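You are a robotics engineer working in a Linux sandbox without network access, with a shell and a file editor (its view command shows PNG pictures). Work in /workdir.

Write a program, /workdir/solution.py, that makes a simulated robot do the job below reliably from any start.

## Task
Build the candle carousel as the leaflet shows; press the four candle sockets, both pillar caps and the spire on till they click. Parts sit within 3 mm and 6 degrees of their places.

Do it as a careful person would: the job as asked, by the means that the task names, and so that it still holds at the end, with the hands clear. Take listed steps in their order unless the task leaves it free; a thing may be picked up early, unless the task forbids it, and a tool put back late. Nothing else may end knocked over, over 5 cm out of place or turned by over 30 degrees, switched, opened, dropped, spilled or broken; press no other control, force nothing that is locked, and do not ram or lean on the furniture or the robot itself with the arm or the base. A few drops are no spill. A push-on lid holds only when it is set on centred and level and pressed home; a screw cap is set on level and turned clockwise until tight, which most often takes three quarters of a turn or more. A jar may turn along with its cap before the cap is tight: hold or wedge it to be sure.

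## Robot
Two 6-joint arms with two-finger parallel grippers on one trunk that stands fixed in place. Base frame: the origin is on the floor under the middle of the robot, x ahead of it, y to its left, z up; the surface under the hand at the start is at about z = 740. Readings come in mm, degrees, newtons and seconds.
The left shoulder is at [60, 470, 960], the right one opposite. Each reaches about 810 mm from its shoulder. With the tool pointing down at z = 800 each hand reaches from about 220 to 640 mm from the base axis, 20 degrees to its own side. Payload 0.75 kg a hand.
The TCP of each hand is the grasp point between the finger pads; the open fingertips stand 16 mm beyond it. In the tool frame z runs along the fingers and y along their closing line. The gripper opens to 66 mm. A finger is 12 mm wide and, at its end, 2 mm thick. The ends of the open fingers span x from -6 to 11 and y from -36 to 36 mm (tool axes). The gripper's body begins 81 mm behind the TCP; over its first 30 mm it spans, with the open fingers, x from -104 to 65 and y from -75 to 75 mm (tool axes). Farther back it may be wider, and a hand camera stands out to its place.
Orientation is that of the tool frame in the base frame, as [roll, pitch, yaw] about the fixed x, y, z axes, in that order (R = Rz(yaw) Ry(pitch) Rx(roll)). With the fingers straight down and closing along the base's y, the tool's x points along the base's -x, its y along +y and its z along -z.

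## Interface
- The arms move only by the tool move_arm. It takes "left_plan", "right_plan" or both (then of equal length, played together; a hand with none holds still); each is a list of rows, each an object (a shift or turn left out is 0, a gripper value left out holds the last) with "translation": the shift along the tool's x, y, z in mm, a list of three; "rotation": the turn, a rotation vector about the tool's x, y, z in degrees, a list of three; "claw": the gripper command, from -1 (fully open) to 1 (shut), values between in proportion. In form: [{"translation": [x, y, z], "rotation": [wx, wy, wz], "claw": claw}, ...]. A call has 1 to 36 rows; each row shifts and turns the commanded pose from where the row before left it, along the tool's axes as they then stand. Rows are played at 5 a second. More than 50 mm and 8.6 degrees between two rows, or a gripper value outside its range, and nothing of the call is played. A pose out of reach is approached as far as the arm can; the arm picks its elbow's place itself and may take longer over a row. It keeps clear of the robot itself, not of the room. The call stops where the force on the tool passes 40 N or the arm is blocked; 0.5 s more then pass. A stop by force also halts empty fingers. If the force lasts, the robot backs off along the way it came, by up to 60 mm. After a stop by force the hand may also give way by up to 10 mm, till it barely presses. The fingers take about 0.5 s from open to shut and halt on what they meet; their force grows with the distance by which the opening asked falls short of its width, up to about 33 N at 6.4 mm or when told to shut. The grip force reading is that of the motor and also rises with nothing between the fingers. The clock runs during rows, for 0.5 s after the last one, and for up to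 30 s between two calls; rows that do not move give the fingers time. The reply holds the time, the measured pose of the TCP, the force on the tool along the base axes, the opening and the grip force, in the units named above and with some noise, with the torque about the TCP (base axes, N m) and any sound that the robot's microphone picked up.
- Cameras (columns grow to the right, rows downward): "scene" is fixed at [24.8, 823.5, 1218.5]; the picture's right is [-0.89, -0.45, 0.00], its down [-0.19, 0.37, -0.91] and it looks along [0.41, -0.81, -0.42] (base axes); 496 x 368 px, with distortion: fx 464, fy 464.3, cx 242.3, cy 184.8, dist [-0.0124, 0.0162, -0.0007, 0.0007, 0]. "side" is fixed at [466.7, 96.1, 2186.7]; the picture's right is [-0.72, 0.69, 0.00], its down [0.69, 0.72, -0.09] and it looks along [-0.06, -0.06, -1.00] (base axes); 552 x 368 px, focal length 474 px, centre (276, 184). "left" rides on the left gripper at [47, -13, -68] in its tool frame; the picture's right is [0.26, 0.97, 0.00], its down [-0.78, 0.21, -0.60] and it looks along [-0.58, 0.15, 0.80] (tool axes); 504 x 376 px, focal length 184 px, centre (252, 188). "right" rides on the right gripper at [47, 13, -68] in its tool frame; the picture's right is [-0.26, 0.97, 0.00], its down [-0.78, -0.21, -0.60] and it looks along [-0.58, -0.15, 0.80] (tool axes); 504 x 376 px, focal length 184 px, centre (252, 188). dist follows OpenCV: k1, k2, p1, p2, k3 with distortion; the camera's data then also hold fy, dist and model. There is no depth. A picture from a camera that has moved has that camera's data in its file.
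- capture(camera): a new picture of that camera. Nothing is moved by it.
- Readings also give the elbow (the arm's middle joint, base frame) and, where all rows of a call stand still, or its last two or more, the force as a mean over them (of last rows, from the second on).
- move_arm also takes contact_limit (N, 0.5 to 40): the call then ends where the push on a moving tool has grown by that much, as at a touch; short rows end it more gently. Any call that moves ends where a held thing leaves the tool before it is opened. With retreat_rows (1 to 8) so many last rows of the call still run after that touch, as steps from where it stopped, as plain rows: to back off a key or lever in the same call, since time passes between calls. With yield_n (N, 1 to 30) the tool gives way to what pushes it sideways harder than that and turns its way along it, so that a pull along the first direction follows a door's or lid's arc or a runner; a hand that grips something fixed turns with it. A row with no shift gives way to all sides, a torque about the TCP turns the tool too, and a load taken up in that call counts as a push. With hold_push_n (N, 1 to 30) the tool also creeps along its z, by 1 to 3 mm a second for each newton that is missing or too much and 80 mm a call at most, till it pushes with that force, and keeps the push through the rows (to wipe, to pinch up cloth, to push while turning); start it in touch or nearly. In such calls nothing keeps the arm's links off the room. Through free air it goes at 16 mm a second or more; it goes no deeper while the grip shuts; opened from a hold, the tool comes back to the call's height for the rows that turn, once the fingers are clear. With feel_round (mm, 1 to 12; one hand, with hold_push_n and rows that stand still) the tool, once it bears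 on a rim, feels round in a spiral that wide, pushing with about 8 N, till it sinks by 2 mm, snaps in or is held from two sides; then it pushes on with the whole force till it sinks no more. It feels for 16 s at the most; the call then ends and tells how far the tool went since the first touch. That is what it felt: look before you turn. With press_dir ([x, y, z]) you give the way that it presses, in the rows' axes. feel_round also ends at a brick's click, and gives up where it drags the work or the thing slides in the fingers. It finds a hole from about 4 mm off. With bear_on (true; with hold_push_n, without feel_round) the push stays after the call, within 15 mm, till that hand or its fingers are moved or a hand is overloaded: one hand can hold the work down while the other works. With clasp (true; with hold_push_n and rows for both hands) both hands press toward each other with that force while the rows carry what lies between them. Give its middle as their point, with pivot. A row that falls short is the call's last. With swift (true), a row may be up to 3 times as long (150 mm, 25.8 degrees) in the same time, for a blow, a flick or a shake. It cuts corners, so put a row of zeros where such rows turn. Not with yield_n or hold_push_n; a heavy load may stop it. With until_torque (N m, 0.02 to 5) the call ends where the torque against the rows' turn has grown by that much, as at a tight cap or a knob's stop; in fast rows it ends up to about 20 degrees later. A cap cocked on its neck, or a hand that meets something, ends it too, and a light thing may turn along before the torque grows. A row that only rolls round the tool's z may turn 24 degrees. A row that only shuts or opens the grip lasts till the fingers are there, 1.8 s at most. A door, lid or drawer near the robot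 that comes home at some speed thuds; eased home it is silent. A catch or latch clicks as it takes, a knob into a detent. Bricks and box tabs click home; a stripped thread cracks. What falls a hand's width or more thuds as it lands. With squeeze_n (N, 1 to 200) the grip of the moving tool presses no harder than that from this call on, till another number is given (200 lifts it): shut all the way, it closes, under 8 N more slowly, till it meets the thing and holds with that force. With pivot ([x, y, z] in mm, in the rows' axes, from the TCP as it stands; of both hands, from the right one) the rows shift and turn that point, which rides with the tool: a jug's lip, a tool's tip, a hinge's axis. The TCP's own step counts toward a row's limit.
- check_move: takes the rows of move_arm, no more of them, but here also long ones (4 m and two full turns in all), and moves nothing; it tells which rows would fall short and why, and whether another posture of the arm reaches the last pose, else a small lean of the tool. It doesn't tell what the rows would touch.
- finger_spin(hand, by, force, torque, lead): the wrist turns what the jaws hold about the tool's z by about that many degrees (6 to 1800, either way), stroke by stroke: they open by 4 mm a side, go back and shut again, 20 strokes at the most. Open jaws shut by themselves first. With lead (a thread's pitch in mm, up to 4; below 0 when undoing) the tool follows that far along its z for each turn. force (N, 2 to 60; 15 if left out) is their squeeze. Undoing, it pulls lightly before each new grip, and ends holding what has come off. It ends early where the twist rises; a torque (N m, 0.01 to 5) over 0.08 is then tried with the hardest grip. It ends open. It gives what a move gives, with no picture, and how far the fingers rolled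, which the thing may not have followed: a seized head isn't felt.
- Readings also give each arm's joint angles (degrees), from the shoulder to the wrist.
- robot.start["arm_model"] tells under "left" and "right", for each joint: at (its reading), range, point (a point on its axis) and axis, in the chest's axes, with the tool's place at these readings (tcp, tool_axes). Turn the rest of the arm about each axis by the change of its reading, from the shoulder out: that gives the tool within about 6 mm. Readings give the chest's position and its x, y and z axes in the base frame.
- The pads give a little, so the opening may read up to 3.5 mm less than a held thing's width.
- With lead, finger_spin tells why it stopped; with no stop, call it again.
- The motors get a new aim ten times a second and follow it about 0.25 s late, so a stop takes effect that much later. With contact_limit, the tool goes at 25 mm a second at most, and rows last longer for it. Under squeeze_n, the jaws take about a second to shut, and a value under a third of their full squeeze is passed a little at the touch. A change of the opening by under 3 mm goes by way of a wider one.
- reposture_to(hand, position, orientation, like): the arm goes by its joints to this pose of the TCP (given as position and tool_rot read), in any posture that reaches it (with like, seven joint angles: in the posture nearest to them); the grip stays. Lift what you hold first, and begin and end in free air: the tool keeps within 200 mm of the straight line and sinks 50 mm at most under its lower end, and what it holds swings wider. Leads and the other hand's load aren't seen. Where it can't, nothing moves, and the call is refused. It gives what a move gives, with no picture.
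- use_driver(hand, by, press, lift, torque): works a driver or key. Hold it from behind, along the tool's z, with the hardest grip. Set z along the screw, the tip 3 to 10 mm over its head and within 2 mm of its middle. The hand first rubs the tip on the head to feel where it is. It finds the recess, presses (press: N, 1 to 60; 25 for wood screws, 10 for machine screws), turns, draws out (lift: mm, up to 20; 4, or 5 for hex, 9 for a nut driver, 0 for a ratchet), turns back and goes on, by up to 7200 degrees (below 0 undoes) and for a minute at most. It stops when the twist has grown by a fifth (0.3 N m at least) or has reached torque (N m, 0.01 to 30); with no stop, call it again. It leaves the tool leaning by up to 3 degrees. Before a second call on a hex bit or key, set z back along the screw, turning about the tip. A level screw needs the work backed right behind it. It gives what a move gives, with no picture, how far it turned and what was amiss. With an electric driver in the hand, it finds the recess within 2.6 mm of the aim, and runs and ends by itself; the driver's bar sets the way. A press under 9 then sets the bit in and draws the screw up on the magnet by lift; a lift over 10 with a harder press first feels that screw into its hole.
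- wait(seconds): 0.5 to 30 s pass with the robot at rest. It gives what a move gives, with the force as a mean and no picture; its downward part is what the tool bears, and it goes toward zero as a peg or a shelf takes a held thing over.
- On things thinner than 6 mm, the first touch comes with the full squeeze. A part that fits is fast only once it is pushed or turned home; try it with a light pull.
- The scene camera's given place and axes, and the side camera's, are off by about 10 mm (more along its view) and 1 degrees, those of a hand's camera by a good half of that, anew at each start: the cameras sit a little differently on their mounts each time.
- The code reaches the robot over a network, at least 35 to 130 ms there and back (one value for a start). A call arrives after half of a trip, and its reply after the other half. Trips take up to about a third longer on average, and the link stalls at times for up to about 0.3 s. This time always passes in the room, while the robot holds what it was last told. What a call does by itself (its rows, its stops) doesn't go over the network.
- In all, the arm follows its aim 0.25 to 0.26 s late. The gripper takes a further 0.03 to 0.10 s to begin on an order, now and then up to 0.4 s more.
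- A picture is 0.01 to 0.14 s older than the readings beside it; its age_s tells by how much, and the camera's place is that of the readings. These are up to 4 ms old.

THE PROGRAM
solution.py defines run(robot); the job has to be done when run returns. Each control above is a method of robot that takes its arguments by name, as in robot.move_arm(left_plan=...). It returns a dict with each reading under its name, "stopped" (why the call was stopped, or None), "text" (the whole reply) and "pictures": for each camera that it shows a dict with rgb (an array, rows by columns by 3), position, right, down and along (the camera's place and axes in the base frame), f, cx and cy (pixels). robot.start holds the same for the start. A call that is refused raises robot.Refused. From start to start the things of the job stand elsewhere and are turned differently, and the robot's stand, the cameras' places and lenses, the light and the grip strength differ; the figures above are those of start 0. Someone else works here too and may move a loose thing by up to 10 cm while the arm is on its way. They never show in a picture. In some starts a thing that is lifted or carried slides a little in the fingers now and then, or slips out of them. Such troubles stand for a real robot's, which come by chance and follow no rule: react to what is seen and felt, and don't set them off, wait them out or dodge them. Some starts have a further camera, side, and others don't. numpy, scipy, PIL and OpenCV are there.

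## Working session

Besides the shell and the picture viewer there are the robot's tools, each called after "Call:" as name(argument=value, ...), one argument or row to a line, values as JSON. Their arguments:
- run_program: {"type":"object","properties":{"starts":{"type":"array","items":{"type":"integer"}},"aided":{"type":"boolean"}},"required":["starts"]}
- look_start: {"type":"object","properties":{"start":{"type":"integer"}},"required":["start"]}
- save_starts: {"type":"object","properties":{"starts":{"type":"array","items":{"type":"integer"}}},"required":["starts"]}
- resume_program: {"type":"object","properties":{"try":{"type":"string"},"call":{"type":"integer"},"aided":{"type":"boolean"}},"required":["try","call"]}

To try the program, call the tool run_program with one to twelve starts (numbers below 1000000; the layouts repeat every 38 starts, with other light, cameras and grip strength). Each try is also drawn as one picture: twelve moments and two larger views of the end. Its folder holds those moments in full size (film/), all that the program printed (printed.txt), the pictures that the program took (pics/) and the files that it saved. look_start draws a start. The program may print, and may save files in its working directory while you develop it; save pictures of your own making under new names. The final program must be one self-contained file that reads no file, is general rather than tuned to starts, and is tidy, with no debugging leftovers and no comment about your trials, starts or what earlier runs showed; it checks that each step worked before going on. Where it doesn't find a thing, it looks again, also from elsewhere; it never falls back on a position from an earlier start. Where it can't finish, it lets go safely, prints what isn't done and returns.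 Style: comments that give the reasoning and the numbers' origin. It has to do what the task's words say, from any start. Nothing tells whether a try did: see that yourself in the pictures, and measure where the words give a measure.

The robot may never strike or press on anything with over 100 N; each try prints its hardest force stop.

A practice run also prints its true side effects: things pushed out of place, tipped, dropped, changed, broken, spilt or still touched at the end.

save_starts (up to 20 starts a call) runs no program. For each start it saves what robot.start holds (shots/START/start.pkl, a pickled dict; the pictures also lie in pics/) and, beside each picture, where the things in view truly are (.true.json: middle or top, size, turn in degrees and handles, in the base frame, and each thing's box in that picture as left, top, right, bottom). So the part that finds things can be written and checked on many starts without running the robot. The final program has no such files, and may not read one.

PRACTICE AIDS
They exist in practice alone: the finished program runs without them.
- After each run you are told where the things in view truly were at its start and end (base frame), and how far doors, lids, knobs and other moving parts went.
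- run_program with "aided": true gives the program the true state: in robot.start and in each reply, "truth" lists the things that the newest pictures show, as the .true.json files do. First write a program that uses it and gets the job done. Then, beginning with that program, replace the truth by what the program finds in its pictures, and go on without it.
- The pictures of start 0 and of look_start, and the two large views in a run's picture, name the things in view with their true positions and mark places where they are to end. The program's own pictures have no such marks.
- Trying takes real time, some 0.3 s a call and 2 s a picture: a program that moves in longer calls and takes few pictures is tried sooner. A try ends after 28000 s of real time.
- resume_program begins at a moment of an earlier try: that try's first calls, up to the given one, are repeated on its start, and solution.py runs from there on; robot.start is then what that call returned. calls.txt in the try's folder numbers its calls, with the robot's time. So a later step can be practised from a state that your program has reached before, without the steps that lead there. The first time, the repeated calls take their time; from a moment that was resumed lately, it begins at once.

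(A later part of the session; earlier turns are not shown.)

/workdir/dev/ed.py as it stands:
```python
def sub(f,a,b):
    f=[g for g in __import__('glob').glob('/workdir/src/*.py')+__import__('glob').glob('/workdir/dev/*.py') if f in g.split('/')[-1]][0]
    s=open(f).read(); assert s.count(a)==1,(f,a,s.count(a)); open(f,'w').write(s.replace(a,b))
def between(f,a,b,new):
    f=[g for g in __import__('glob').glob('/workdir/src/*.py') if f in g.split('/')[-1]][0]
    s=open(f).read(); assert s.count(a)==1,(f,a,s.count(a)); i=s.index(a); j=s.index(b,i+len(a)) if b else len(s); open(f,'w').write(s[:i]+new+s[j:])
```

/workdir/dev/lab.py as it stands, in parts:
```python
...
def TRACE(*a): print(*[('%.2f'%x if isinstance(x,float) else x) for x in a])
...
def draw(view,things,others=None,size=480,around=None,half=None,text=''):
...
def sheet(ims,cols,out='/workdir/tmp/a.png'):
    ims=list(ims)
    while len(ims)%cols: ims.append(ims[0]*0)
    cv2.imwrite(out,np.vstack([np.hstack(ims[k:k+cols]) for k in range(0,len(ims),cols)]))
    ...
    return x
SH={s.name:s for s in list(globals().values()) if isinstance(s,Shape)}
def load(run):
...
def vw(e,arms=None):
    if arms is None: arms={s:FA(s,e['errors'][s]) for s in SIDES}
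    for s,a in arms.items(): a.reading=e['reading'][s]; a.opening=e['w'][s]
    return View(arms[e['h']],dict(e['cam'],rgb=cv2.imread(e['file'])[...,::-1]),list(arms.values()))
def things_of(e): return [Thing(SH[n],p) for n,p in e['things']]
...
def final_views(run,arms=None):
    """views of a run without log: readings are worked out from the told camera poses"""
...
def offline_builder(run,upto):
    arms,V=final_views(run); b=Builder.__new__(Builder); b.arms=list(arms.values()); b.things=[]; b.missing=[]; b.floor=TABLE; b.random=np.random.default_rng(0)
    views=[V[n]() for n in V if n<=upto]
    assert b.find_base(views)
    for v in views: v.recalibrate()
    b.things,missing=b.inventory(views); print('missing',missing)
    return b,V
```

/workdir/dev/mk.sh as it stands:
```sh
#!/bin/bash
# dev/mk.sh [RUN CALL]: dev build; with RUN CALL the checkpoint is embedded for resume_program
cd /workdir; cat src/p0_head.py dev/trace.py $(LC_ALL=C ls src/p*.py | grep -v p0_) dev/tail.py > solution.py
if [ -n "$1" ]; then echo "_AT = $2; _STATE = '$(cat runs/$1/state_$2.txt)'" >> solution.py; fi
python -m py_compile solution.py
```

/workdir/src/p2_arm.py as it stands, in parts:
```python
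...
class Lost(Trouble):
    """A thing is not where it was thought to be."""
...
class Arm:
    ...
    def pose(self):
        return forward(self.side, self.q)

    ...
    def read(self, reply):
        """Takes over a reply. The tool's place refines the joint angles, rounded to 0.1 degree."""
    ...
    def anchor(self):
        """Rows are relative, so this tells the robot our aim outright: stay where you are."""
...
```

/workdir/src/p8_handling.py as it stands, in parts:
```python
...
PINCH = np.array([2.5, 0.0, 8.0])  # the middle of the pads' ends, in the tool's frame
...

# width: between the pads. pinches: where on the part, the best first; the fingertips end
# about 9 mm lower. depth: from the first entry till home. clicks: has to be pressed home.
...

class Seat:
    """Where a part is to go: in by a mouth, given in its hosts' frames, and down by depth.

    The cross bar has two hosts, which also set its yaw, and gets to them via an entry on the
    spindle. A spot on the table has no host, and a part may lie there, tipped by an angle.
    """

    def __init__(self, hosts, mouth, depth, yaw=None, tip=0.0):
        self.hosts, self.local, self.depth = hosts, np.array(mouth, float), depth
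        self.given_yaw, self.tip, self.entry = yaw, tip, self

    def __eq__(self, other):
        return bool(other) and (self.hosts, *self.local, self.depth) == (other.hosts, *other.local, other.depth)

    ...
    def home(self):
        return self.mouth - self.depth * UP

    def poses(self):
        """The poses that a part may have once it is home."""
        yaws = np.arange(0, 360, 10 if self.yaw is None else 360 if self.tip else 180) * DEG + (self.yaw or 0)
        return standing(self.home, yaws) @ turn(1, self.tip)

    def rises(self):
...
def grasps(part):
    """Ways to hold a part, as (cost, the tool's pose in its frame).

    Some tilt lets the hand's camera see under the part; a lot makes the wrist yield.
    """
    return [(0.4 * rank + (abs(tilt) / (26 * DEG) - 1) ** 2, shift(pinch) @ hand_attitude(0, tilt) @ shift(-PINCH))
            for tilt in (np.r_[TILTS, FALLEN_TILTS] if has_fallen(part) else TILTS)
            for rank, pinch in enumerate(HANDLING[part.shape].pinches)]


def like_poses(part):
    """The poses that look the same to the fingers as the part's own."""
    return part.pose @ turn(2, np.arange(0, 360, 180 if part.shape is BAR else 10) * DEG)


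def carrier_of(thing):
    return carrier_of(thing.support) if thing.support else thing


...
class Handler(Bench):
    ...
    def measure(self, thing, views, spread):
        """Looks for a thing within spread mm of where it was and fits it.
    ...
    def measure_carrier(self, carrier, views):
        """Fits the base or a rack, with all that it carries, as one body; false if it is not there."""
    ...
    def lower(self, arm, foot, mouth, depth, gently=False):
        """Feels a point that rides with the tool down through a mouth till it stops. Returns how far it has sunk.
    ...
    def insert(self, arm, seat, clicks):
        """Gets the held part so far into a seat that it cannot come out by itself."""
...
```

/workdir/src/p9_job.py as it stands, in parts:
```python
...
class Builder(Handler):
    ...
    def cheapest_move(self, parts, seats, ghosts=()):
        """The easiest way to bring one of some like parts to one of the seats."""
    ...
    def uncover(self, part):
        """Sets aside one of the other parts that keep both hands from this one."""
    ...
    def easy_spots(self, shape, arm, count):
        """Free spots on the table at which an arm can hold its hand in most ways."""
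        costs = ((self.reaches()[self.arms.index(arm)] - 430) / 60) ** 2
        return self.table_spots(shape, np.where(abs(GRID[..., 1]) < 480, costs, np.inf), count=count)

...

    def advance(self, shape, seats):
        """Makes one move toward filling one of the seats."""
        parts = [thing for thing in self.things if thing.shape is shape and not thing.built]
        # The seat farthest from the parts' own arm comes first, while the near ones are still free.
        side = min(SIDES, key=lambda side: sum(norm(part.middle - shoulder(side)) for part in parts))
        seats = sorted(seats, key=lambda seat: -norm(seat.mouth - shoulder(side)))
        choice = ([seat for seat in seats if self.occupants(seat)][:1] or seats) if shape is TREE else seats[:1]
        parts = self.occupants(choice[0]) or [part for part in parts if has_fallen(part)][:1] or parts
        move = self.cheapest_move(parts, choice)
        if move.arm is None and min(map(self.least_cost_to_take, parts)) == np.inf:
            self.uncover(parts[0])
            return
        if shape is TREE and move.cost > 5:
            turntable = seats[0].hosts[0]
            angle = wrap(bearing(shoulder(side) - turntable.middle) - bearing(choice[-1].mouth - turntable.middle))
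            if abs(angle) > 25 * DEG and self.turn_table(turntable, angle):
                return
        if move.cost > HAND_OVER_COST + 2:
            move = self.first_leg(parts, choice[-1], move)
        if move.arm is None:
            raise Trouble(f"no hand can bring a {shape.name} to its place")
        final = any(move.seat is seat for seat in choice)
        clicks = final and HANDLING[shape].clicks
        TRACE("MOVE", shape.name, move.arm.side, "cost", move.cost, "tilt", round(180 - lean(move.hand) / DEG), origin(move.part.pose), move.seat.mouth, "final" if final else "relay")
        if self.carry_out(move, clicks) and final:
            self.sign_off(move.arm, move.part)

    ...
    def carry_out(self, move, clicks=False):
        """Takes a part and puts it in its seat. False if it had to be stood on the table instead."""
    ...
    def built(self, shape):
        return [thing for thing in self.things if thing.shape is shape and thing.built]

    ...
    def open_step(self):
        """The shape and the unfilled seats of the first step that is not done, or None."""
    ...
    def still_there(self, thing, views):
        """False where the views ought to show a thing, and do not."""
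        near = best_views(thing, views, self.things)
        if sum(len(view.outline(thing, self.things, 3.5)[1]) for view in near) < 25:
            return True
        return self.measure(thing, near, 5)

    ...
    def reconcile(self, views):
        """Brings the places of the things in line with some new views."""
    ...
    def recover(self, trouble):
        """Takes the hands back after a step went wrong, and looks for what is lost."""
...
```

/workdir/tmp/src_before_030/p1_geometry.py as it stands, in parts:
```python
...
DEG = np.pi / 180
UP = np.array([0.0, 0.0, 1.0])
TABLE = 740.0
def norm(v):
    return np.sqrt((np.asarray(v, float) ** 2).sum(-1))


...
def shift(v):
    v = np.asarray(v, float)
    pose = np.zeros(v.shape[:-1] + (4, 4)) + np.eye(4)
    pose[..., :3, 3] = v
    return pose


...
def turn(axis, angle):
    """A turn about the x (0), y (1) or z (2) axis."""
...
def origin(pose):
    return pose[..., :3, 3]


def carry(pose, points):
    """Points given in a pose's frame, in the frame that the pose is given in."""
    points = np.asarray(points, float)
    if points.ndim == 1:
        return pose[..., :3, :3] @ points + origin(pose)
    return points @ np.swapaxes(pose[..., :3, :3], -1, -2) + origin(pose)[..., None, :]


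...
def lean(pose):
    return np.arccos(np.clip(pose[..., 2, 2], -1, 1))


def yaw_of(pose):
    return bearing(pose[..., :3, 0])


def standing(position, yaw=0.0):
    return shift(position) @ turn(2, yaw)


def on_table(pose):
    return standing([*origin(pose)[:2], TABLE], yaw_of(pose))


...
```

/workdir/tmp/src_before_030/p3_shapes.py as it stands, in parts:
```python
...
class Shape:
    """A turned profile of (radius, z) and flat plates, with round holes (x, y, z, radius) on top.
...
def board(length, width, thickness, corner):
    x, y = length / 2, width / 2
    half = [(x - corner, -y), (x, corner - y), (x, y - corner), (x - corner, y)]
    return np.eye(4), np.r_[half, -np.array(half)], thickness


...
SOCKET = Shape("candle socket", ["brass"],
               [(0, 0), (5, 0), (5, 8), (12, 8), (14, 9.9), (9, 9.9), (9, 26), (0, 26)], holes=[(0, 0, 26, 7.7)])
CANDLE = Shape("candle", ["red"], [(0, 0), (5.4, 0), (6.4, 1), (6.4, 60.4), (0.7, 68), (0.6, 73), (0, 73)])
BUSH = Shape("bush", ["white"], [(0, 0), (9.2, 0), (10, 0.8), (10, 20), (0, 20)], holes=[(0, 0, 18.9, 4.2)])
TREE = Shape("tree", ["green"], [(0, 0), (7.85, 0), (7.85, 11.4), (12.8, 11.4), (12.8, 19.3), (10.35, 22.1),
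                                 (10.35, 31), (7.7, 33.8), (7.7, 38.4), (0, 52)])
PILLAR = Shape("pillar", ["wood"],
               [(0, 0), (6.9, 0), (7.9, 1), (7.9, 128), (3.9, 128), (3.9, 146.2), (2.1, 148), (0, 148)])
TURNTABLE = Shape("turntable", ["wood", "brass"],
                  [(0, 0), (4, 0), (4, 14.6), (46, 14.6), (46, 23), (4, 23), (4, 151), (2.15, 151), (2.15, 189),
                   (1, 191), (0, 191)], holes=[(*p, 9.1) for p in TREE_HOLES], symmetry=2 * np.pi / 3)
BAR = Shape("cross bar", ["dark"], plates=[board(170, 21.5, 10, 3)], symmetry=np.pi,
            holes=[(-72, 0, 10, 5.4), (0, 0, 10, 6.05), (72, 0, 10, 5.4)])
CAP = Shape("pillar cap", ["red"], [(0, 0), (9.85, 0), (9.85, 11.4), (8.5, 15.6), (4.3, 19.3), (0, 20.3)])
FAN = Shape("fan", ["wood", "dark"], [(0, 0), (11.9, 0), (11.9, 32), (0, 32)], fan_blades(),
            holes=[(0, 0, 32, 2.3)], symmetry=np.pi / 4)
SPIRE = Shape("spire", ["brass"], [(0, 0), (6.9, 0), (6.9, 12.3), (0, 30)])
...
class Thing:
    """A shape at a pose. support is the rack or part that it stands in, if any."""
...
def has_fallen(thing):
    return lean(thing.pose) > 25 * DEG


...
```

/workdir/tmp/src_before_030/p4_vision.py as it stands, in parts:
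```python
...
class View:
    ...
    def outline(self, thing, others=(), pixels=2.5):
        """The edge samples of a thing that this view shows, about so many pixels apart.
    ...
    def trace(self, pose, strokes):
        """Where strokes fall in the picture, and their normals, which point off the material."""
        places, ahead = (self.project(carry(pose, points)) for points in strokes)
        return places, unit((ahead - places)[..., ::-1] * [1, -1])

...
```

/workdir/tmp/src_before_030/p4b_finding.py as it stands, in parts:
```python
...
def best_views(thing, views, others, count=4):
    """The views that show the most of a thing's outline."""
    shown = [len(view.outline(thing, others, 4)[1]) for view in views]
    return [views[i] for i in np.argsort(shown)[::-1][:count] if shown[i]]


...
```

View /workdir/tmp/a.png

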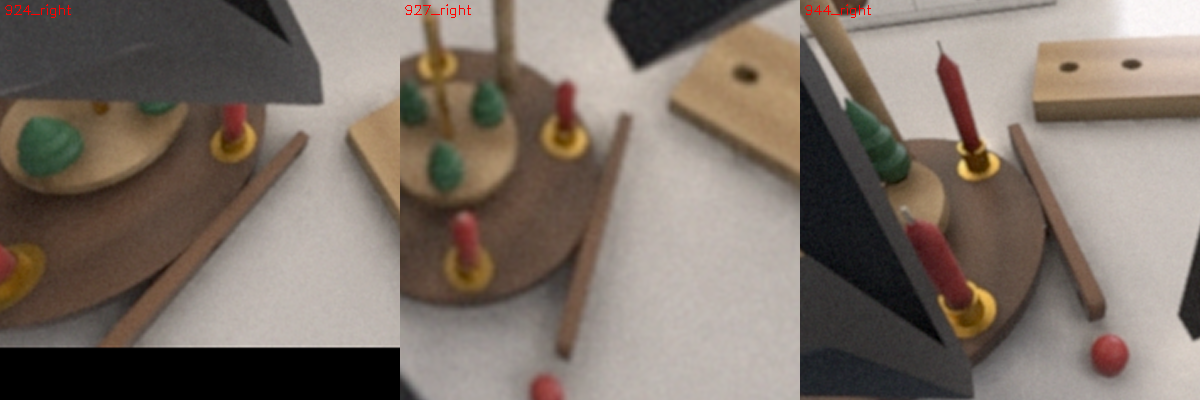

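```bash
cd /workdir && cp -r tmp/src_before_030 tmp/x_ && rm -r tmp/x_ && cp -r src tmp/src_v2 && cat > tmp/e.py <<'E'
import sys; sys.path.insert(0,'/workdir/dev')
from ed import *
sub('p3','''CAP = Shape(''','''EDGEWISE_BAR = Shape("cross bar", ["dark"], plates=[board(170, 10, 21.5, 1)], symmetry=np.pi)
CAP = Shape(''')
between('p8','# width: between the pads.','class Seat:','''# width: between the pads. pinches: where on the part, with a cost; the fingertips end about
# 9 mm lower. depth: from the first entry till home. clicks: has to be pressed home.
Handling = collections.namedtuple("Handling", "width pinches depth clicks")
HANDLING = {
    SOCKET: Handling(18, {(0, 0, 22.5): 0}, 8, True),
    BUSH: Handling(20, {(0, 0, 22): 0}, 10, False),
    TURNTABLE: Handling(8, {(0, 0, 125): 0, (0, 0, 143): 0.4}, 11, False),
    TREE: Handling(20.7, {(0, 0, 33): 0}, 6, False),
    PILLAR: Handling(15.8, {(0, 0, 90): 0, (0, 0, 120): 0.4}, 13, False),
    CANDLE: Handling(12.8, {(0, 0, 52): 0}, 15, False),
    BAR: Handling(21.5, {(-22, 0, 11.5): 0, (22, 0, 11.5): 0.4, (-55, 0, 11.5): 20, (55, 0, 11.5): 20}, 18, False),
    EDGEWISE_BAR: Handling(10, {(x, 0, 23): abs(x) / 20 for x in range(-75, 76, 25)}, 0, False),
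    CAP: Handling(19.7, {(0, 0, 13.5): 0}, 8, True),
    FAN: Handling(23.8, {(0, 0, 29): 0}, 40, False),
    SPIRE: Handling(13.8, {(0, 0, 14.5): 0}, 8, True),
}


''')
sub('p8','''    return [(0.4 * rank + (abs(tilt)''','''    return [(cost + (abs(tilt)''')
sub('p8','for rank, pinch in enumerate(HANDLING[part.shape].pinches)]','for pinch, cost in HANDLING[part.shape].pinches.items()]')
sub('p8','180 if part.shape is BAR else 10','180 if part.shape in (BAR, EDGEWISE_BAR) else 10')
sub('p8','''    spindle. A spot on the table has no host, and a part may lie there, tipped by an angle.
''','''    spindle. A spot on the table has no host, and a part may be put there tipped or rolled over.
''')
sub('p8','yaw=None, tip=0.0):','yaw=None, tip=0.0, roll=0.0):')
sub('p8','self.given_yaw, self.tip, self.entry = yaw, tip, self','self.given_yaw, self.tip, self.roll, self.entry = yaw, tip, roll, self')
sub('p8','@ turn(1, self.tip)\n','@ turn(1, self.tip) @ turn(0, self.roll)\n')
sub('p9','''    def advance(self, shape, seats):
''','''    def lay_flat(self, bar):
        """Takes the cross bar from where it stands on its edge, and lets it tip over at a free spot.

        It tips from 25 degrees on; let go at 38, it does so even after leaning on the rising finger.
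        """
        edgewise = Thing(EDGEWISE_BAR, on_table(bar.pose @ shift(BAR.middle)))
        self.things[self.things.index(bar)] = edgewise
        seats = [Seat([], spot.mouth + 3 * UP, 0, spot.yaw, roll=roll * DEG)
                 for arm in self.arms for spot in self.easy_spots(BAR, arm, 2) for roll in (-38, 38)]
        move = self.cheapest_move([edgewise], seats)
        TRACE("FLAT", move.cost, move.arm and (move.arm.side, carry(move.hand, PINCH), lean(move.hand) / DEG, move.seat.mouth, move.seat.yaw / DEG))
        with contextlib.suppress(Trouble):  # however this ends, the bar has to be looked for
            if move.arm:
                self.carry_out(move)
            else:
                self.uncover(edgewise)
        self.things = [thing for thing in self.things if thing is not edgewise]
        bar.pose = edgewise.pose
        raise Lost(bar)

    def advance(self, shape, seats):
''')
sub('p9','''        # The seat farthest from''','''        if shape is BAR and has_fallen(parts[0]):
            self.lay_flat(parts[0])
        # The seat farthest from''')
E
python tmp/e.py; cat > tmp/f6.py <<'E'
import sys; sys.path.insert(0,'/workdir/dev')
import lab; from lab import *
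import zlib,base64
T=lab.TRACE; lab.TRACE=lambda *a:0
arms,V=final_views('031_start297'); N=sorted(V); print(N[:30])
b,V=offline_builder('031_start297',N[int(sys.argv[1])])
for a in b.arms: print(a.side,a.errors[:6]/DEG,a.errors[6:9],a.errors[9:]/DEG)
b.base.pose=standing([407,2,739.5],4*DEG)
while True:
    shape,seats=b.open_step()
    if shape is BAR: break
    part=[t for t in b.things if t.shape is shape and not t.built][0]; part.pose=seats[0].poses()[0]; part.seat=seats[0]; part.support=seats[0].hosts[0]; part.built=True
    if shape is TURNTABLE: part.pose=part.pose@turn(2,-21*DEG)
views=[V[n]() for n in V if n>=915]
lab.TRACE=T
b.measure_carrier(b.base,best_views(b.base,views,b.things))
lab.TRACE=lambda *a: T(*a) if a[0]=='FOUND' else 0
b.reconcile(views); print([m.shape.name for m in b.missing])
for t in b.things: print(t.shape.name,origin(t.pose),round(lean(t.pose)/DEG)) if not t.built else 0
pickle.dump(([a.errors for a in b.arms],[(t.shape.name,t.pose) for t in b.things if not t.built],b.depth.astype(np.float16),yaw_of(b.built(TURNTABLE)[0].pose)),open('tmp/f297.pkl','wb'))
E
python tmp/f6.py 22
```

```text
[9, 13, 16, 20, 24, 28, 34, 38, 41, 45, 49, 53, 57, 61, 65, 72, 76, 80, 84, 88, 91, 97, 103, 107, 110, 117, 121, 142, 146, 170]
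missing []
left [ 1.   -0.02 -0.43 -3.55  1.87 -3.84] [-6.98  6.85  2.66] [ 0.35 -0.39 -0.3 ]
right [ 1.43  0.41 -0.43 -4.66  1.52  2.51] [-6.68  6.86 -0.95] [ 0.14 -0.36  0.13]
   carrier [ 0.91 -0.55  0.28  0.14 -0.05  0.06] 0.82
FOUND fan [316.6  233.35 836.19] 83.38 0.72 0.53
FOUND cross bar [ 436.   -104.02  749.48] 90.47 1.19 0.76
FOUND cross bar [ 529.32 -168.86  749.36] 80.27 1.09 0.72
FOUND pillar cap [ 333.43 -131.07  738.69] 0.03 1.17 0.97
FOUND pillar cap [ 479.43 -287.36  738.89] 0.01 1.10 0.94
FOUND pillar cap [ 475.13 -278.1   751.55] 104.64 1.05 0.69
FOUND pillar cap [ 481.31 -291.4   748.57] 89.74 1.00 0.80
FOUND pillar cap [ 472.65 -281.67  755.51] 147.06 0.98 0.72
FOUND pillar cap [ 332.39 -130.81  758.8 ] 176.41 0.97 0.74
[]
base [407.63   1.5  740.33] 0
candle rack [385.84 303.29 739.77] 0
pillar rack [ 587.24 -202.73  740.35] 1
pillar cap [391.03 -41.93 739.1 ] 0
spire [386.18 -84.17 739.64] 0
fan [316.6  233.35 836.19] 83
cross bar [ 436.   -104.02  749.48] 90
pillar cap [ 333.43 -131.07  738.69] 0
```

```bash
cd /workdir && python - <<'E'
s=open('tmp/f6.py').read()
s=s[:s.index("lab.TRACE=lambda *a: T(*a)")]+'''
fan=[t for t in b.things if t.shape is FAN][0]; print(origin(fan.pose))
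near=best_views(fan,views,b.things); print([(views.index(v),len(v.outline(fan,b.things,3.5)[1]),round(norm(origin(v.pose)-fan.middle))) for v in near])
sheet([draw(v,[fan],b.things,320) for v in near],4)
b.measure(fan,near,5)
'''
open('tmp/f7.py','w').write(s)
E
python tmp/f7.py 22; for d in runs/0{19,20,24,29,30}_*; do awk -v d=$d '/^TROUBLE.*not where/{t=$3$4} /^FOUND/{k=$2$3; sub(/\[.*/,"",k); if (index(t,k)==0 && !(k t in seen)) {seen[k t]=1; print d, t, $0}}' $d/trace.txt; done | cut -c1-140
```

```text
[9, 13, 16, 20, 24, 28, 34, 38, 41, 45, 49, 53, 57, 61, 65, 72, 76, 80, 84, 88, 91, 97, 103, 107, 110, 117, 121, 142, 146, 170]
missing []
left [ 1.   -0.02 -0.43 -3.55  1.87 -3.84] [-6.98  6.85  2.66] [ 0.35 -0.39 -0.3 ]
right [ 1.43  0.41 -0.43 -4.66  1.52  2.51] [-6.68  6.86 -0.95] [ 0.14 -0.36  0.13]
   carrier [ 0.91 -0.55  0.28  0.14 -0.05  0.06] 0.82
[587.98 382.72 740.96]
[(3, 84, 775)]
   measure fan 0.09 [-1.37 -1.06 -0.26] 0.57
runs/029_start251 pillaris FOUND bush [480.9 -374.9 749.1] 90.00 0.95
runs/029_start256 treeis FOUND candle socket [314.9 301.7 761.6] 47.73 0.85
```

View /workdir/tmp/a.png

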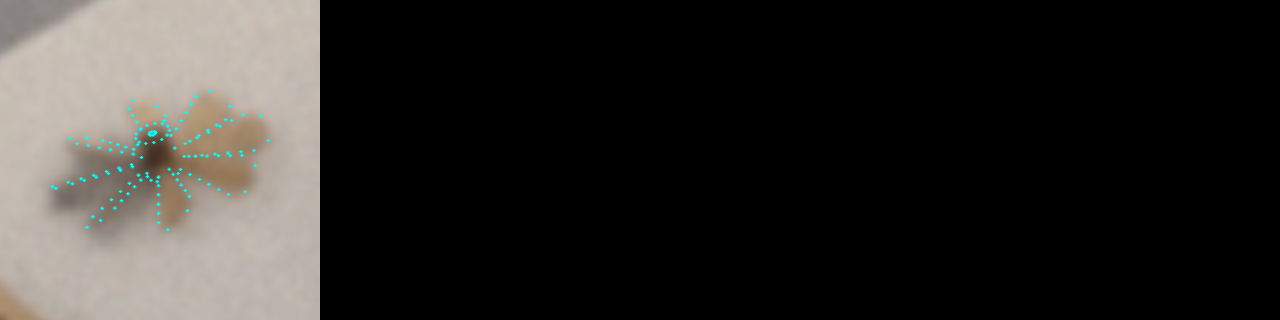

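```bash
cd /workdir && cat > tmp/c4.py <<'E'
import sys; sys.path.insert(0,'/workdir/dev')
import lab; from lab import *
R=[]; last=[0]
lab.TRACE=lambda *a: last.__setitem__(0,a)
for d in sorted(sum([glob.glob('runs/0%d_*'%k) for k in (18,19,20,24,29,30)],[])):
    lines=open(d+'/trace.txt').read().split('\n'); L=None; cnt=0
    for i,l in enumerate(lines):
        if l.startswith('TROUBLE') and 'not where' in l and cnt<3:
            cnt+=1; ns=[]
            for m in lines[i+1:]:
                if m.startswith('  #'): ns.append(int(m.split()[0][1:]))
                if m.startswith('   measure') or m.startswith('MOVE'): break
            if not ns: continue
            L=L or load(d[5:]); e=L[ns[0]]; b=Builder.__new__(Builder); b.things=things_of(e)
            for t,s in zip(b.things,e['support']): t.support=None if s is None else b.things[s]
            for t in b.things:
                if t.shape is EDGEWISE_BAR: t.shape=BAR
            V=[vw(L[n]) for n in ns]
            for t in list(b.things):
                if t is not b.things[0] and carrier_of(t) is b.things[0]: continue
                near=best_views(t,V,b.things); n=sum(len(v.outline(t,b.things,3.5)[1]) for v in near)
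                if n<25: continue
                ok=b.measure(t,near,5); R.append((d[5:],t.shape.name,'the %s is'%t.shape.name in l,n,min(norm(origin(v.pose)-t.middle) for v in near),last[0][2],last[0][4],bool(ok)))
pickle.dump(R,open('tmp/c4.pkl','wb'))
print(len(R))
for lo,hi in ((0,350),(350,450),(450,550),(550,650),(650,2000)):
    r=[x for x in R if lo<=x[4]<hi and not x[2]]; print(lo,len(r),sum(not x[7] for x in r),np.percentile([x[5] for x in r],[0,2,10,50]))
for x in R:
    if not x[7]: print('%s %s %s n%d d%.0f s%.2f c%.2f'%x[:7])
E
timeout 550 python tmp/c4.py | awk '/True/{t=t" "$(NF-3)"/"$(NF-2)"/"$(NF-1); next} {print} END{print t}'
```

```text
473
0 197 0 [0.25 0.31 0.41 0.57]
350 131 1 [0.14 0.31 0.35 0.51]
450 38 0 [0.25 0.26 0.31 0.44]
550 23 0 [0.2  0.21 0.23 0.38]
650 20 2 [0.13 0.15 0.25 0.34]
018_start162 fan False n70 d761 s0.18 c0.78
029_start251 bush False n49 d402 s0.14 c0.48
029_start256 candle socket False n32 d665 s0.13 c0.67
 n76/d292/s0.00 n81/d292/s0.00 n417/d333/s0.05 n158/d321/s0.02 n113/d182/s0.09 n77/d196/s-0.00 n419/d333/s0.18 n420/d288/s0.01 n326/d310/s0.01 n72/d286/s0.00 n75/d281/s0.00 n445/d277/s0.03 n81/d302/s0.00 n125/d241/s0.22 n176/d315/s0.04 n71/d300/s0.01 n226/d293/s-0.04 n33/d292/s0.00 n154/d291/s-0.01 n143/d264/s0.00 n75/d336/s0.00 n228/d268/s0.01 n474/d243/s0.04 n80/d266/s0.00 n40/d342/s0.00 n132/d316/s-0.00 n138/d293/s0.14 n59/d279/s0.03 n38/d294/s0.00 n245/d252/s-0.02 n219/d304/s0.00 n73/d306/s0.00 n84/d317/s0.15 n36/d301/s0.00 n370/d309/s-0.00 n36/d303/s0.00 n33/d291/s0.00 n32/d299/s-0.00 n72/d322/s-0.00
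```

```bash
cd /workdir && python - <<'E'
import sys; sys.path.insert(0,'/workdir/dev')
from ed import *
sub('p9','''        """False where the views ought to show a thing, and do not."""
        near = best_views(thing, views, self.things)
''','''        """False where the views ought to show a thing, and do not. From over 520 mm its edges blur too much."""
        near = best_views(thing, [view for view in views if norm(origin(view.pose) - thing.middle) < 520], self.things)
''')
s=open('tmp/f6.py').read()
s=s.replace("b.reconcile(views)","""cap=min([t for t in b.things if t.shape is CAP],key=lambda t:norm(t.middle-[391,-42,750])); cap.pose=standing([479.4,-287.4,739])
[t for t in b.things if t.shape is SPIRE][0].pose=standing([544,-384,740])
b.reconcile(views)""")
s=s[:s.index("pickle.dump")]+'''
D=([a.errors for a in b.arms],[(t.shape.name,t.pose) for t in b.things],b.depth.astype(np.float16),yaw_of(b.built(TURNTABLE)[0].pose))
open('tmp/extra.py','w').write("""
_D = pickle.loads(zlib.decompress(base64.b64decode(%r)))
def _made(self, robot):
    _init(self, robot); TRACE("START", robot.start["stopped"], robot.start.get("heard"), robot.start["right_position"], robot.start["right_grip_width"], robot.start["right_force"])
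    SH = {s.name: s for s in list(globals().values()) if isinstance(s, Shape) and s is not EDGEWISE_BAR}
    for a, e in zip(self.arms, _D[0]): a.errors = e; a.aim = a.reading; a.anchor()
    self.things = [Thing(SH[n], p) for n, p in _D[1]]
    self.base, self.depth, self.floor, self.prepared = self.things[0], _D[2].astype(float), TABLE, True
    while self.open_step()[0] is not BAR:
        shape, seats = self.open_step()
        part = min([t for t in self.things if t.shape is shape], key=lambda t: norm(origin(t.pose) - seats[0].home))
        part.seat = seats[0]; part.support = seats[0].hosts[0]; part.built = True
    bar = [t for t in self.things if t.shape is BAR][0]; self.things.remove(bar); bar.pose = self.arms[1].pose
    self.recover(Lost(bar))
Builder.__init__ = _made
"""%base64.b64encode(zlib.compress(pickle.dumps(D))))
lab.TRACE=T; b.carry_out=lambda m:0; t=time.time()
try: b.advance(*b.open_step())
except Lost as e: print(e,time.time()-t)
'''
open('tmp/f6.py','w').write(s)
E
python tmp/f6.py 22
```

```text
[9, 13, 16, 20, 24, 28, 34, 38, 41, 45, 49, 53, 57, 61, 65, 72, 76, 80, 84, 88, 91, 97, 103, 107, 110, 117, 121, 142, 146, 170]
missing []
left [ 1.   -0.02 -0.43 -3.55  1.87 -3.84] [-6.98  6.85  2.66] [ 0.35 -0.39 -0.3 ]
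right [ 1.43  0.41 -0.43 -4.66  1.52  2.51] [-6.68  6.86 -0.95] [ 0.14 -0.36  0.13]
   carrier [ 0.91 -0.55  0.28  0.14 -0.05  0.06] 0.82
FOUND cross bar [432.42 -95.33 750.23] 91.20 1.17 0.80
FOUND cross bar [ 527.1  -215.96  749.45] 81.79 1.13 0.70
FOUND pillar cap [ 333.15 -131.82  738.71] 0.05 1.18 0.96
FOUND pillar cap [ 331.17 -129.53  758.84] 173.73 1.00 0.63
FOUND pillar cap [ 327.97 -124.04  752.8 ] 100.40 0.91 0.50
FOUND pillar cap [ 330.53 -121.94  749.26] 83.38 0.91 0.59
FOUND pillar cap [ 332.76 -124.64  756.72] 138.13 0.90 0.54
['spire']
base [407.63   1.5  740.33] 0
candle rack [379.24 304.83 739.86] 0
pillar rack [ 587.24 -202.73  740.35] 1
fan [587.98 382.72 740.96] 0
pillar cap [ 478.78 -288.32  738.  ] 0
cross bar [432.42 -95.33 750.23] 91
pillar cap [ 333.15 -131.82  738.71] 0
FLAT 6.01 ('right', array([-75.,   0.,  23.]), np.float64(168.00000000000003), array([ 488., -428.,  743.]), np.float64(0.0))
the cross bar is not where it was 0.4568777084350586
```

```bash
cd /workdir && sed -i 's/^D=(\[a.errors/b.things+=b.missing\nD=([a.errors/' tmp/f6.py && python tmp/f6.py 22 | tail -2 && sed -i 's/if isinstance(s,Shape)}/if isinstance(s,Shape) and s is not EDGEWISE_BAR}/' dev/lab.py && dev/mk.sh && cat tmp/extra.py >> solution.py && python -m py_compile solution.py
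```

```text
FLAT 5.92 ('right', array([-75.,   0.,  23.]), np.float64(168.00000000000003), array([ 412., -224.,  743.]), np.float64(45.0))
the cross bar is not where it was 0.6931149959564209
```

Call:
resume_program(
  try="031_start297",
  call=844,
)

```text
start 297: the program ran to its end; ended at 1714 s after 74 calls; force stops 0; side effects: none; picture: runs/032_start297/film.png
truly, at the start (base frame, mm): carousel base middle [569.0, 49.0, 749.0], turned 6.0 degrees; red candle middle [415.0, 390.0, 780.0], turned -93.0 degrees; red candle middle [412.0, 334.0, 780.0], turned -93.0 degrees; red candle middle [409.0, 278.0, 780.0], turned -93.0 degrees; red candle middle [406.0, 222.0, 780.0], turned -93.0 degrees; spindle bush middle [462.0, -153.0, 750.0], turned 127.0 degrees; turntable middle [591.0, -259.0, 844.0], turned -92.0 degrees; wooden tree middle [609.0, 217.0, 766.0], turned 140.0 degrees; wooden tree middle [332.0, 84.0, 766.0], turned -69.0 degrees; wooden tree middle [713.0, -283.0, 766.0], turned 26.0 degrees; pillar middle [597.0, -114.0, 818.0], turned -92.0 degrees; pillar middle [594.0, -169.0, 818.0], turned -92.0 degrees; cross bar middle [412.0, -317.0, 745.0], turned 141.0 degrees; carousel fan middle [590.0, 386.0, 756.0], turned 59.0 degrees; candle socket middle [359.0, 393.0, 763.0], turned -93.0 degrees; candle socket middle [356.0, 337.0, 763.0], turned -93.0 degrees
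truly, at the end (base frame, mm): carousel base middle [411.0, 5.0, 749.0], turned 4.0 degrees; red candle middle [350.0, 58.0, 798.0], turned -160.0 degrees; red candle middle [464.0, 66.0, 798.0], turned -140.0 degrees; red candle middle [359.0, -57.0, 798.0], turned -13.0 degrees; red candle middle [472.0, -48.0, 797.0], turned -62.0 degrees; spindle bush middle [411.0, 5.0, 758.0], turned 145.0 degrees; turntable middle [412.0, 5.0, 852.0], turned -51.0 degrees; wooden tree middle [407.0, 36.0, 800.0], turned 98.0 degrees; wooden tree middle [387.0, -15.0, 800.0], turned 48.0 degrees; wooden tree middle [440.0, -6.0, 800.0], turned 95.0 degrees; pillar middle [339.0, 0.0, 819.0], turned -57.0 degrees; pillar middle [483.0, 10.0, 819.0], turned -54.0 degrees; cross bar middle [438.0, -97.0, 751.0], turned -161.0 degrees; carousel fan middle [590.0, 386.0, 756.0], turned 59.0 degrees; candle socket middle [350.0, 58.0, 763.0], turned -127.0 degrees; candle socket middle [464.0, 66.0, 763.0], turned -52.0 degrees
Setback: the cross bar is not where it was.
Setback: the cross bar is not where it was.
Setback: the cross bar is not where it was.
Setback: a cross bar is out of reach.
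Setback: a cross bar is out of reach.
Not finished (a cross bar is out of reach). Still to be fitted: 1 x cross bar, 2 x pillar cap, 1 x fan, 1 x spire
```

```bash
cd /workdir && ls && ls runs | tail -20 && grep -nE "START|FOUND|FLAT|TROUBLE|measure" runs/032_start297/trace.txt | head -60
```

```text
__pycache__
dev
final_v1.py
final_v2.py
pics
runs
shots
solution.py
src
start0
tmp
030_start251
030_start254
030_start259
030_start262
030_start263
030_start264
030_start265
031_start278
031_start284
031_start288
031_start289
031_start290
031_start292
031_start294
031_start296
031_start297
031_start298
031_start299
031_start300
032_start297
1:START stopped in row 13 (right hand): the held thing left the tool; the commanded pose is now the measured one None [396.0, -124.9, 931.9] 0.00 [2.6, 1.1, 1.1]
4:TROUBLE the cross bar is not where it was
26:   measure base 0.65 [-1.0 0.3 -1.3] 0.89
27:   measure candle rack 0.62 [5.5 -1.3 -1.6] 0.93
28:   measure pillar rack 0.59 [0.2 0.2 1.6] 0.99
29:   measure pillar cap 0.55 [-0.2 1.7 -0.5] 0.95
30:   measure pillar cap 0.61 [0.2 0.6 -0.4] 0.94
31:   measure spire 0.00 [-0.2 -0.2 0.0] 0.00
44:   measure cross bar 0.52 [0.6 -1.1 -0.0] 0.75
45:FOUND cross bar [528.1 -216.1 750.0] 89.01 1.22 0.75
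46:   measure cross bar 0.64 [0.5 0.1 -0.0] 0.83
47:FOUND cross bar [432.1 -95.0 750.7] 90.56 1.20 0.83
48:   measure cross bar 0.25 [-0.3 -0.5 -0.0] 0.34
49:FOUND cross bar [387.1 40.2 768.5] 90.00 0.62 0
68:   measure spire 0.31 [0.7 -0.6 1.8] 0.68
69:FOUND spire [459.9 -55.6 762.2] 0.02 0.88 0.68
70:   measure spire 0.31 [-0.8 -0.6 -0.6] 0.91
71:FOUND spire [530.4 -428.6 739.2] 0.01 0.72 0.91
72:   measure spire 0.33 [-0.2 -0.9 0.0] 0.58
73:FOUND spire [525.5 -420.1 750.6] 109.26 0.62 0.58
74:   measure spire 0.31 [-0.1 0.2 -0.0] 0.62
75:FOUND spire [527.5 -422.9 746.6] 91.06 0.62 0.62
88:   measure spire 0.29 [0.6 -1.4 -1.1] 0.87
89:FOUND spire [529.8 -426.4 738.0] 0.05 0.57 0.87
92:FLAT 5.26 ('right', array([ 0.,  0., 23.]), np.float64(168.00000000000003), array([ 412., -224.,  743.]), np.float64(45.0))
96:   measure cross bar 0.74 [-2.4 -0.2 -0.8] 0.85
99:   measure cross bar 0.64 [2.9 0.6 -2.1] 0.74
100:   measure cross bar 0.74 [0.5 -0.1 -1.0] 0.84
103:TROUBLE the cross bar is not where it was
118:   measure base 0.64 [0.2 0.5 0.3] 0.90
119:   measure pillar rack 0.59 [0.1 -0.4 -0.1] 0.95
120:   measure pillar cap 0.61 [-0.4 -0.4 -0.5] 0.94
133:   measure cross bar 0.55 [1.3 0.9 -0.0] 0.74
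134:FOUND cross bar [528.3 -212.8 750.3] 84.18 1.26 0.74
135:   measure cross bar 0.34 [0.8 0.2 0.0] 0.47
136:FOUND cross bar [395.5 -96.4 768.7] 84.28 0.68 0.47
138:FLAT 3.49 ('right', array([ 0.,  0., 23.]), np.float64(168.00000000000003), array([ 404., -212.,  743.]), np.float64(45.0))
142:   measure cross bar 0.42 [-0.2 3.3 0.3] 0.53
145:   measure cross bar 0.44 [-0.2 0.9 -0.5] 0.61
146:   measure cross bar 0.44 [0.5 -0.2 -0.1] 0.32
147:TROUBLE the cross bar is not where it was
155:   measure base 0.59 [0.2 -0.4 0.8] 0.82
156:   measure pillar rack 0.66 [1.5 0.3 0.3] 0.86
157:   measure pillar cap 0.56 [0.1 0.9 0.7] 0.93
170:   measure cross bar 0.34 [8.3 -2.9 0.0] 0.46
171:FOUND cross bar [530.1 -187.2 748.9] 90.00 0.91 0
172:   measure cross bar 0.20 [-2.6 0.9 0.2] 0.51
173:FOUND cross bar [515.9 43.7 757.8] 0.04 0.60 0.51
175:TROUBLE a cross bar is out of reach
178:TROUBLE a cross bar is out of reach
```

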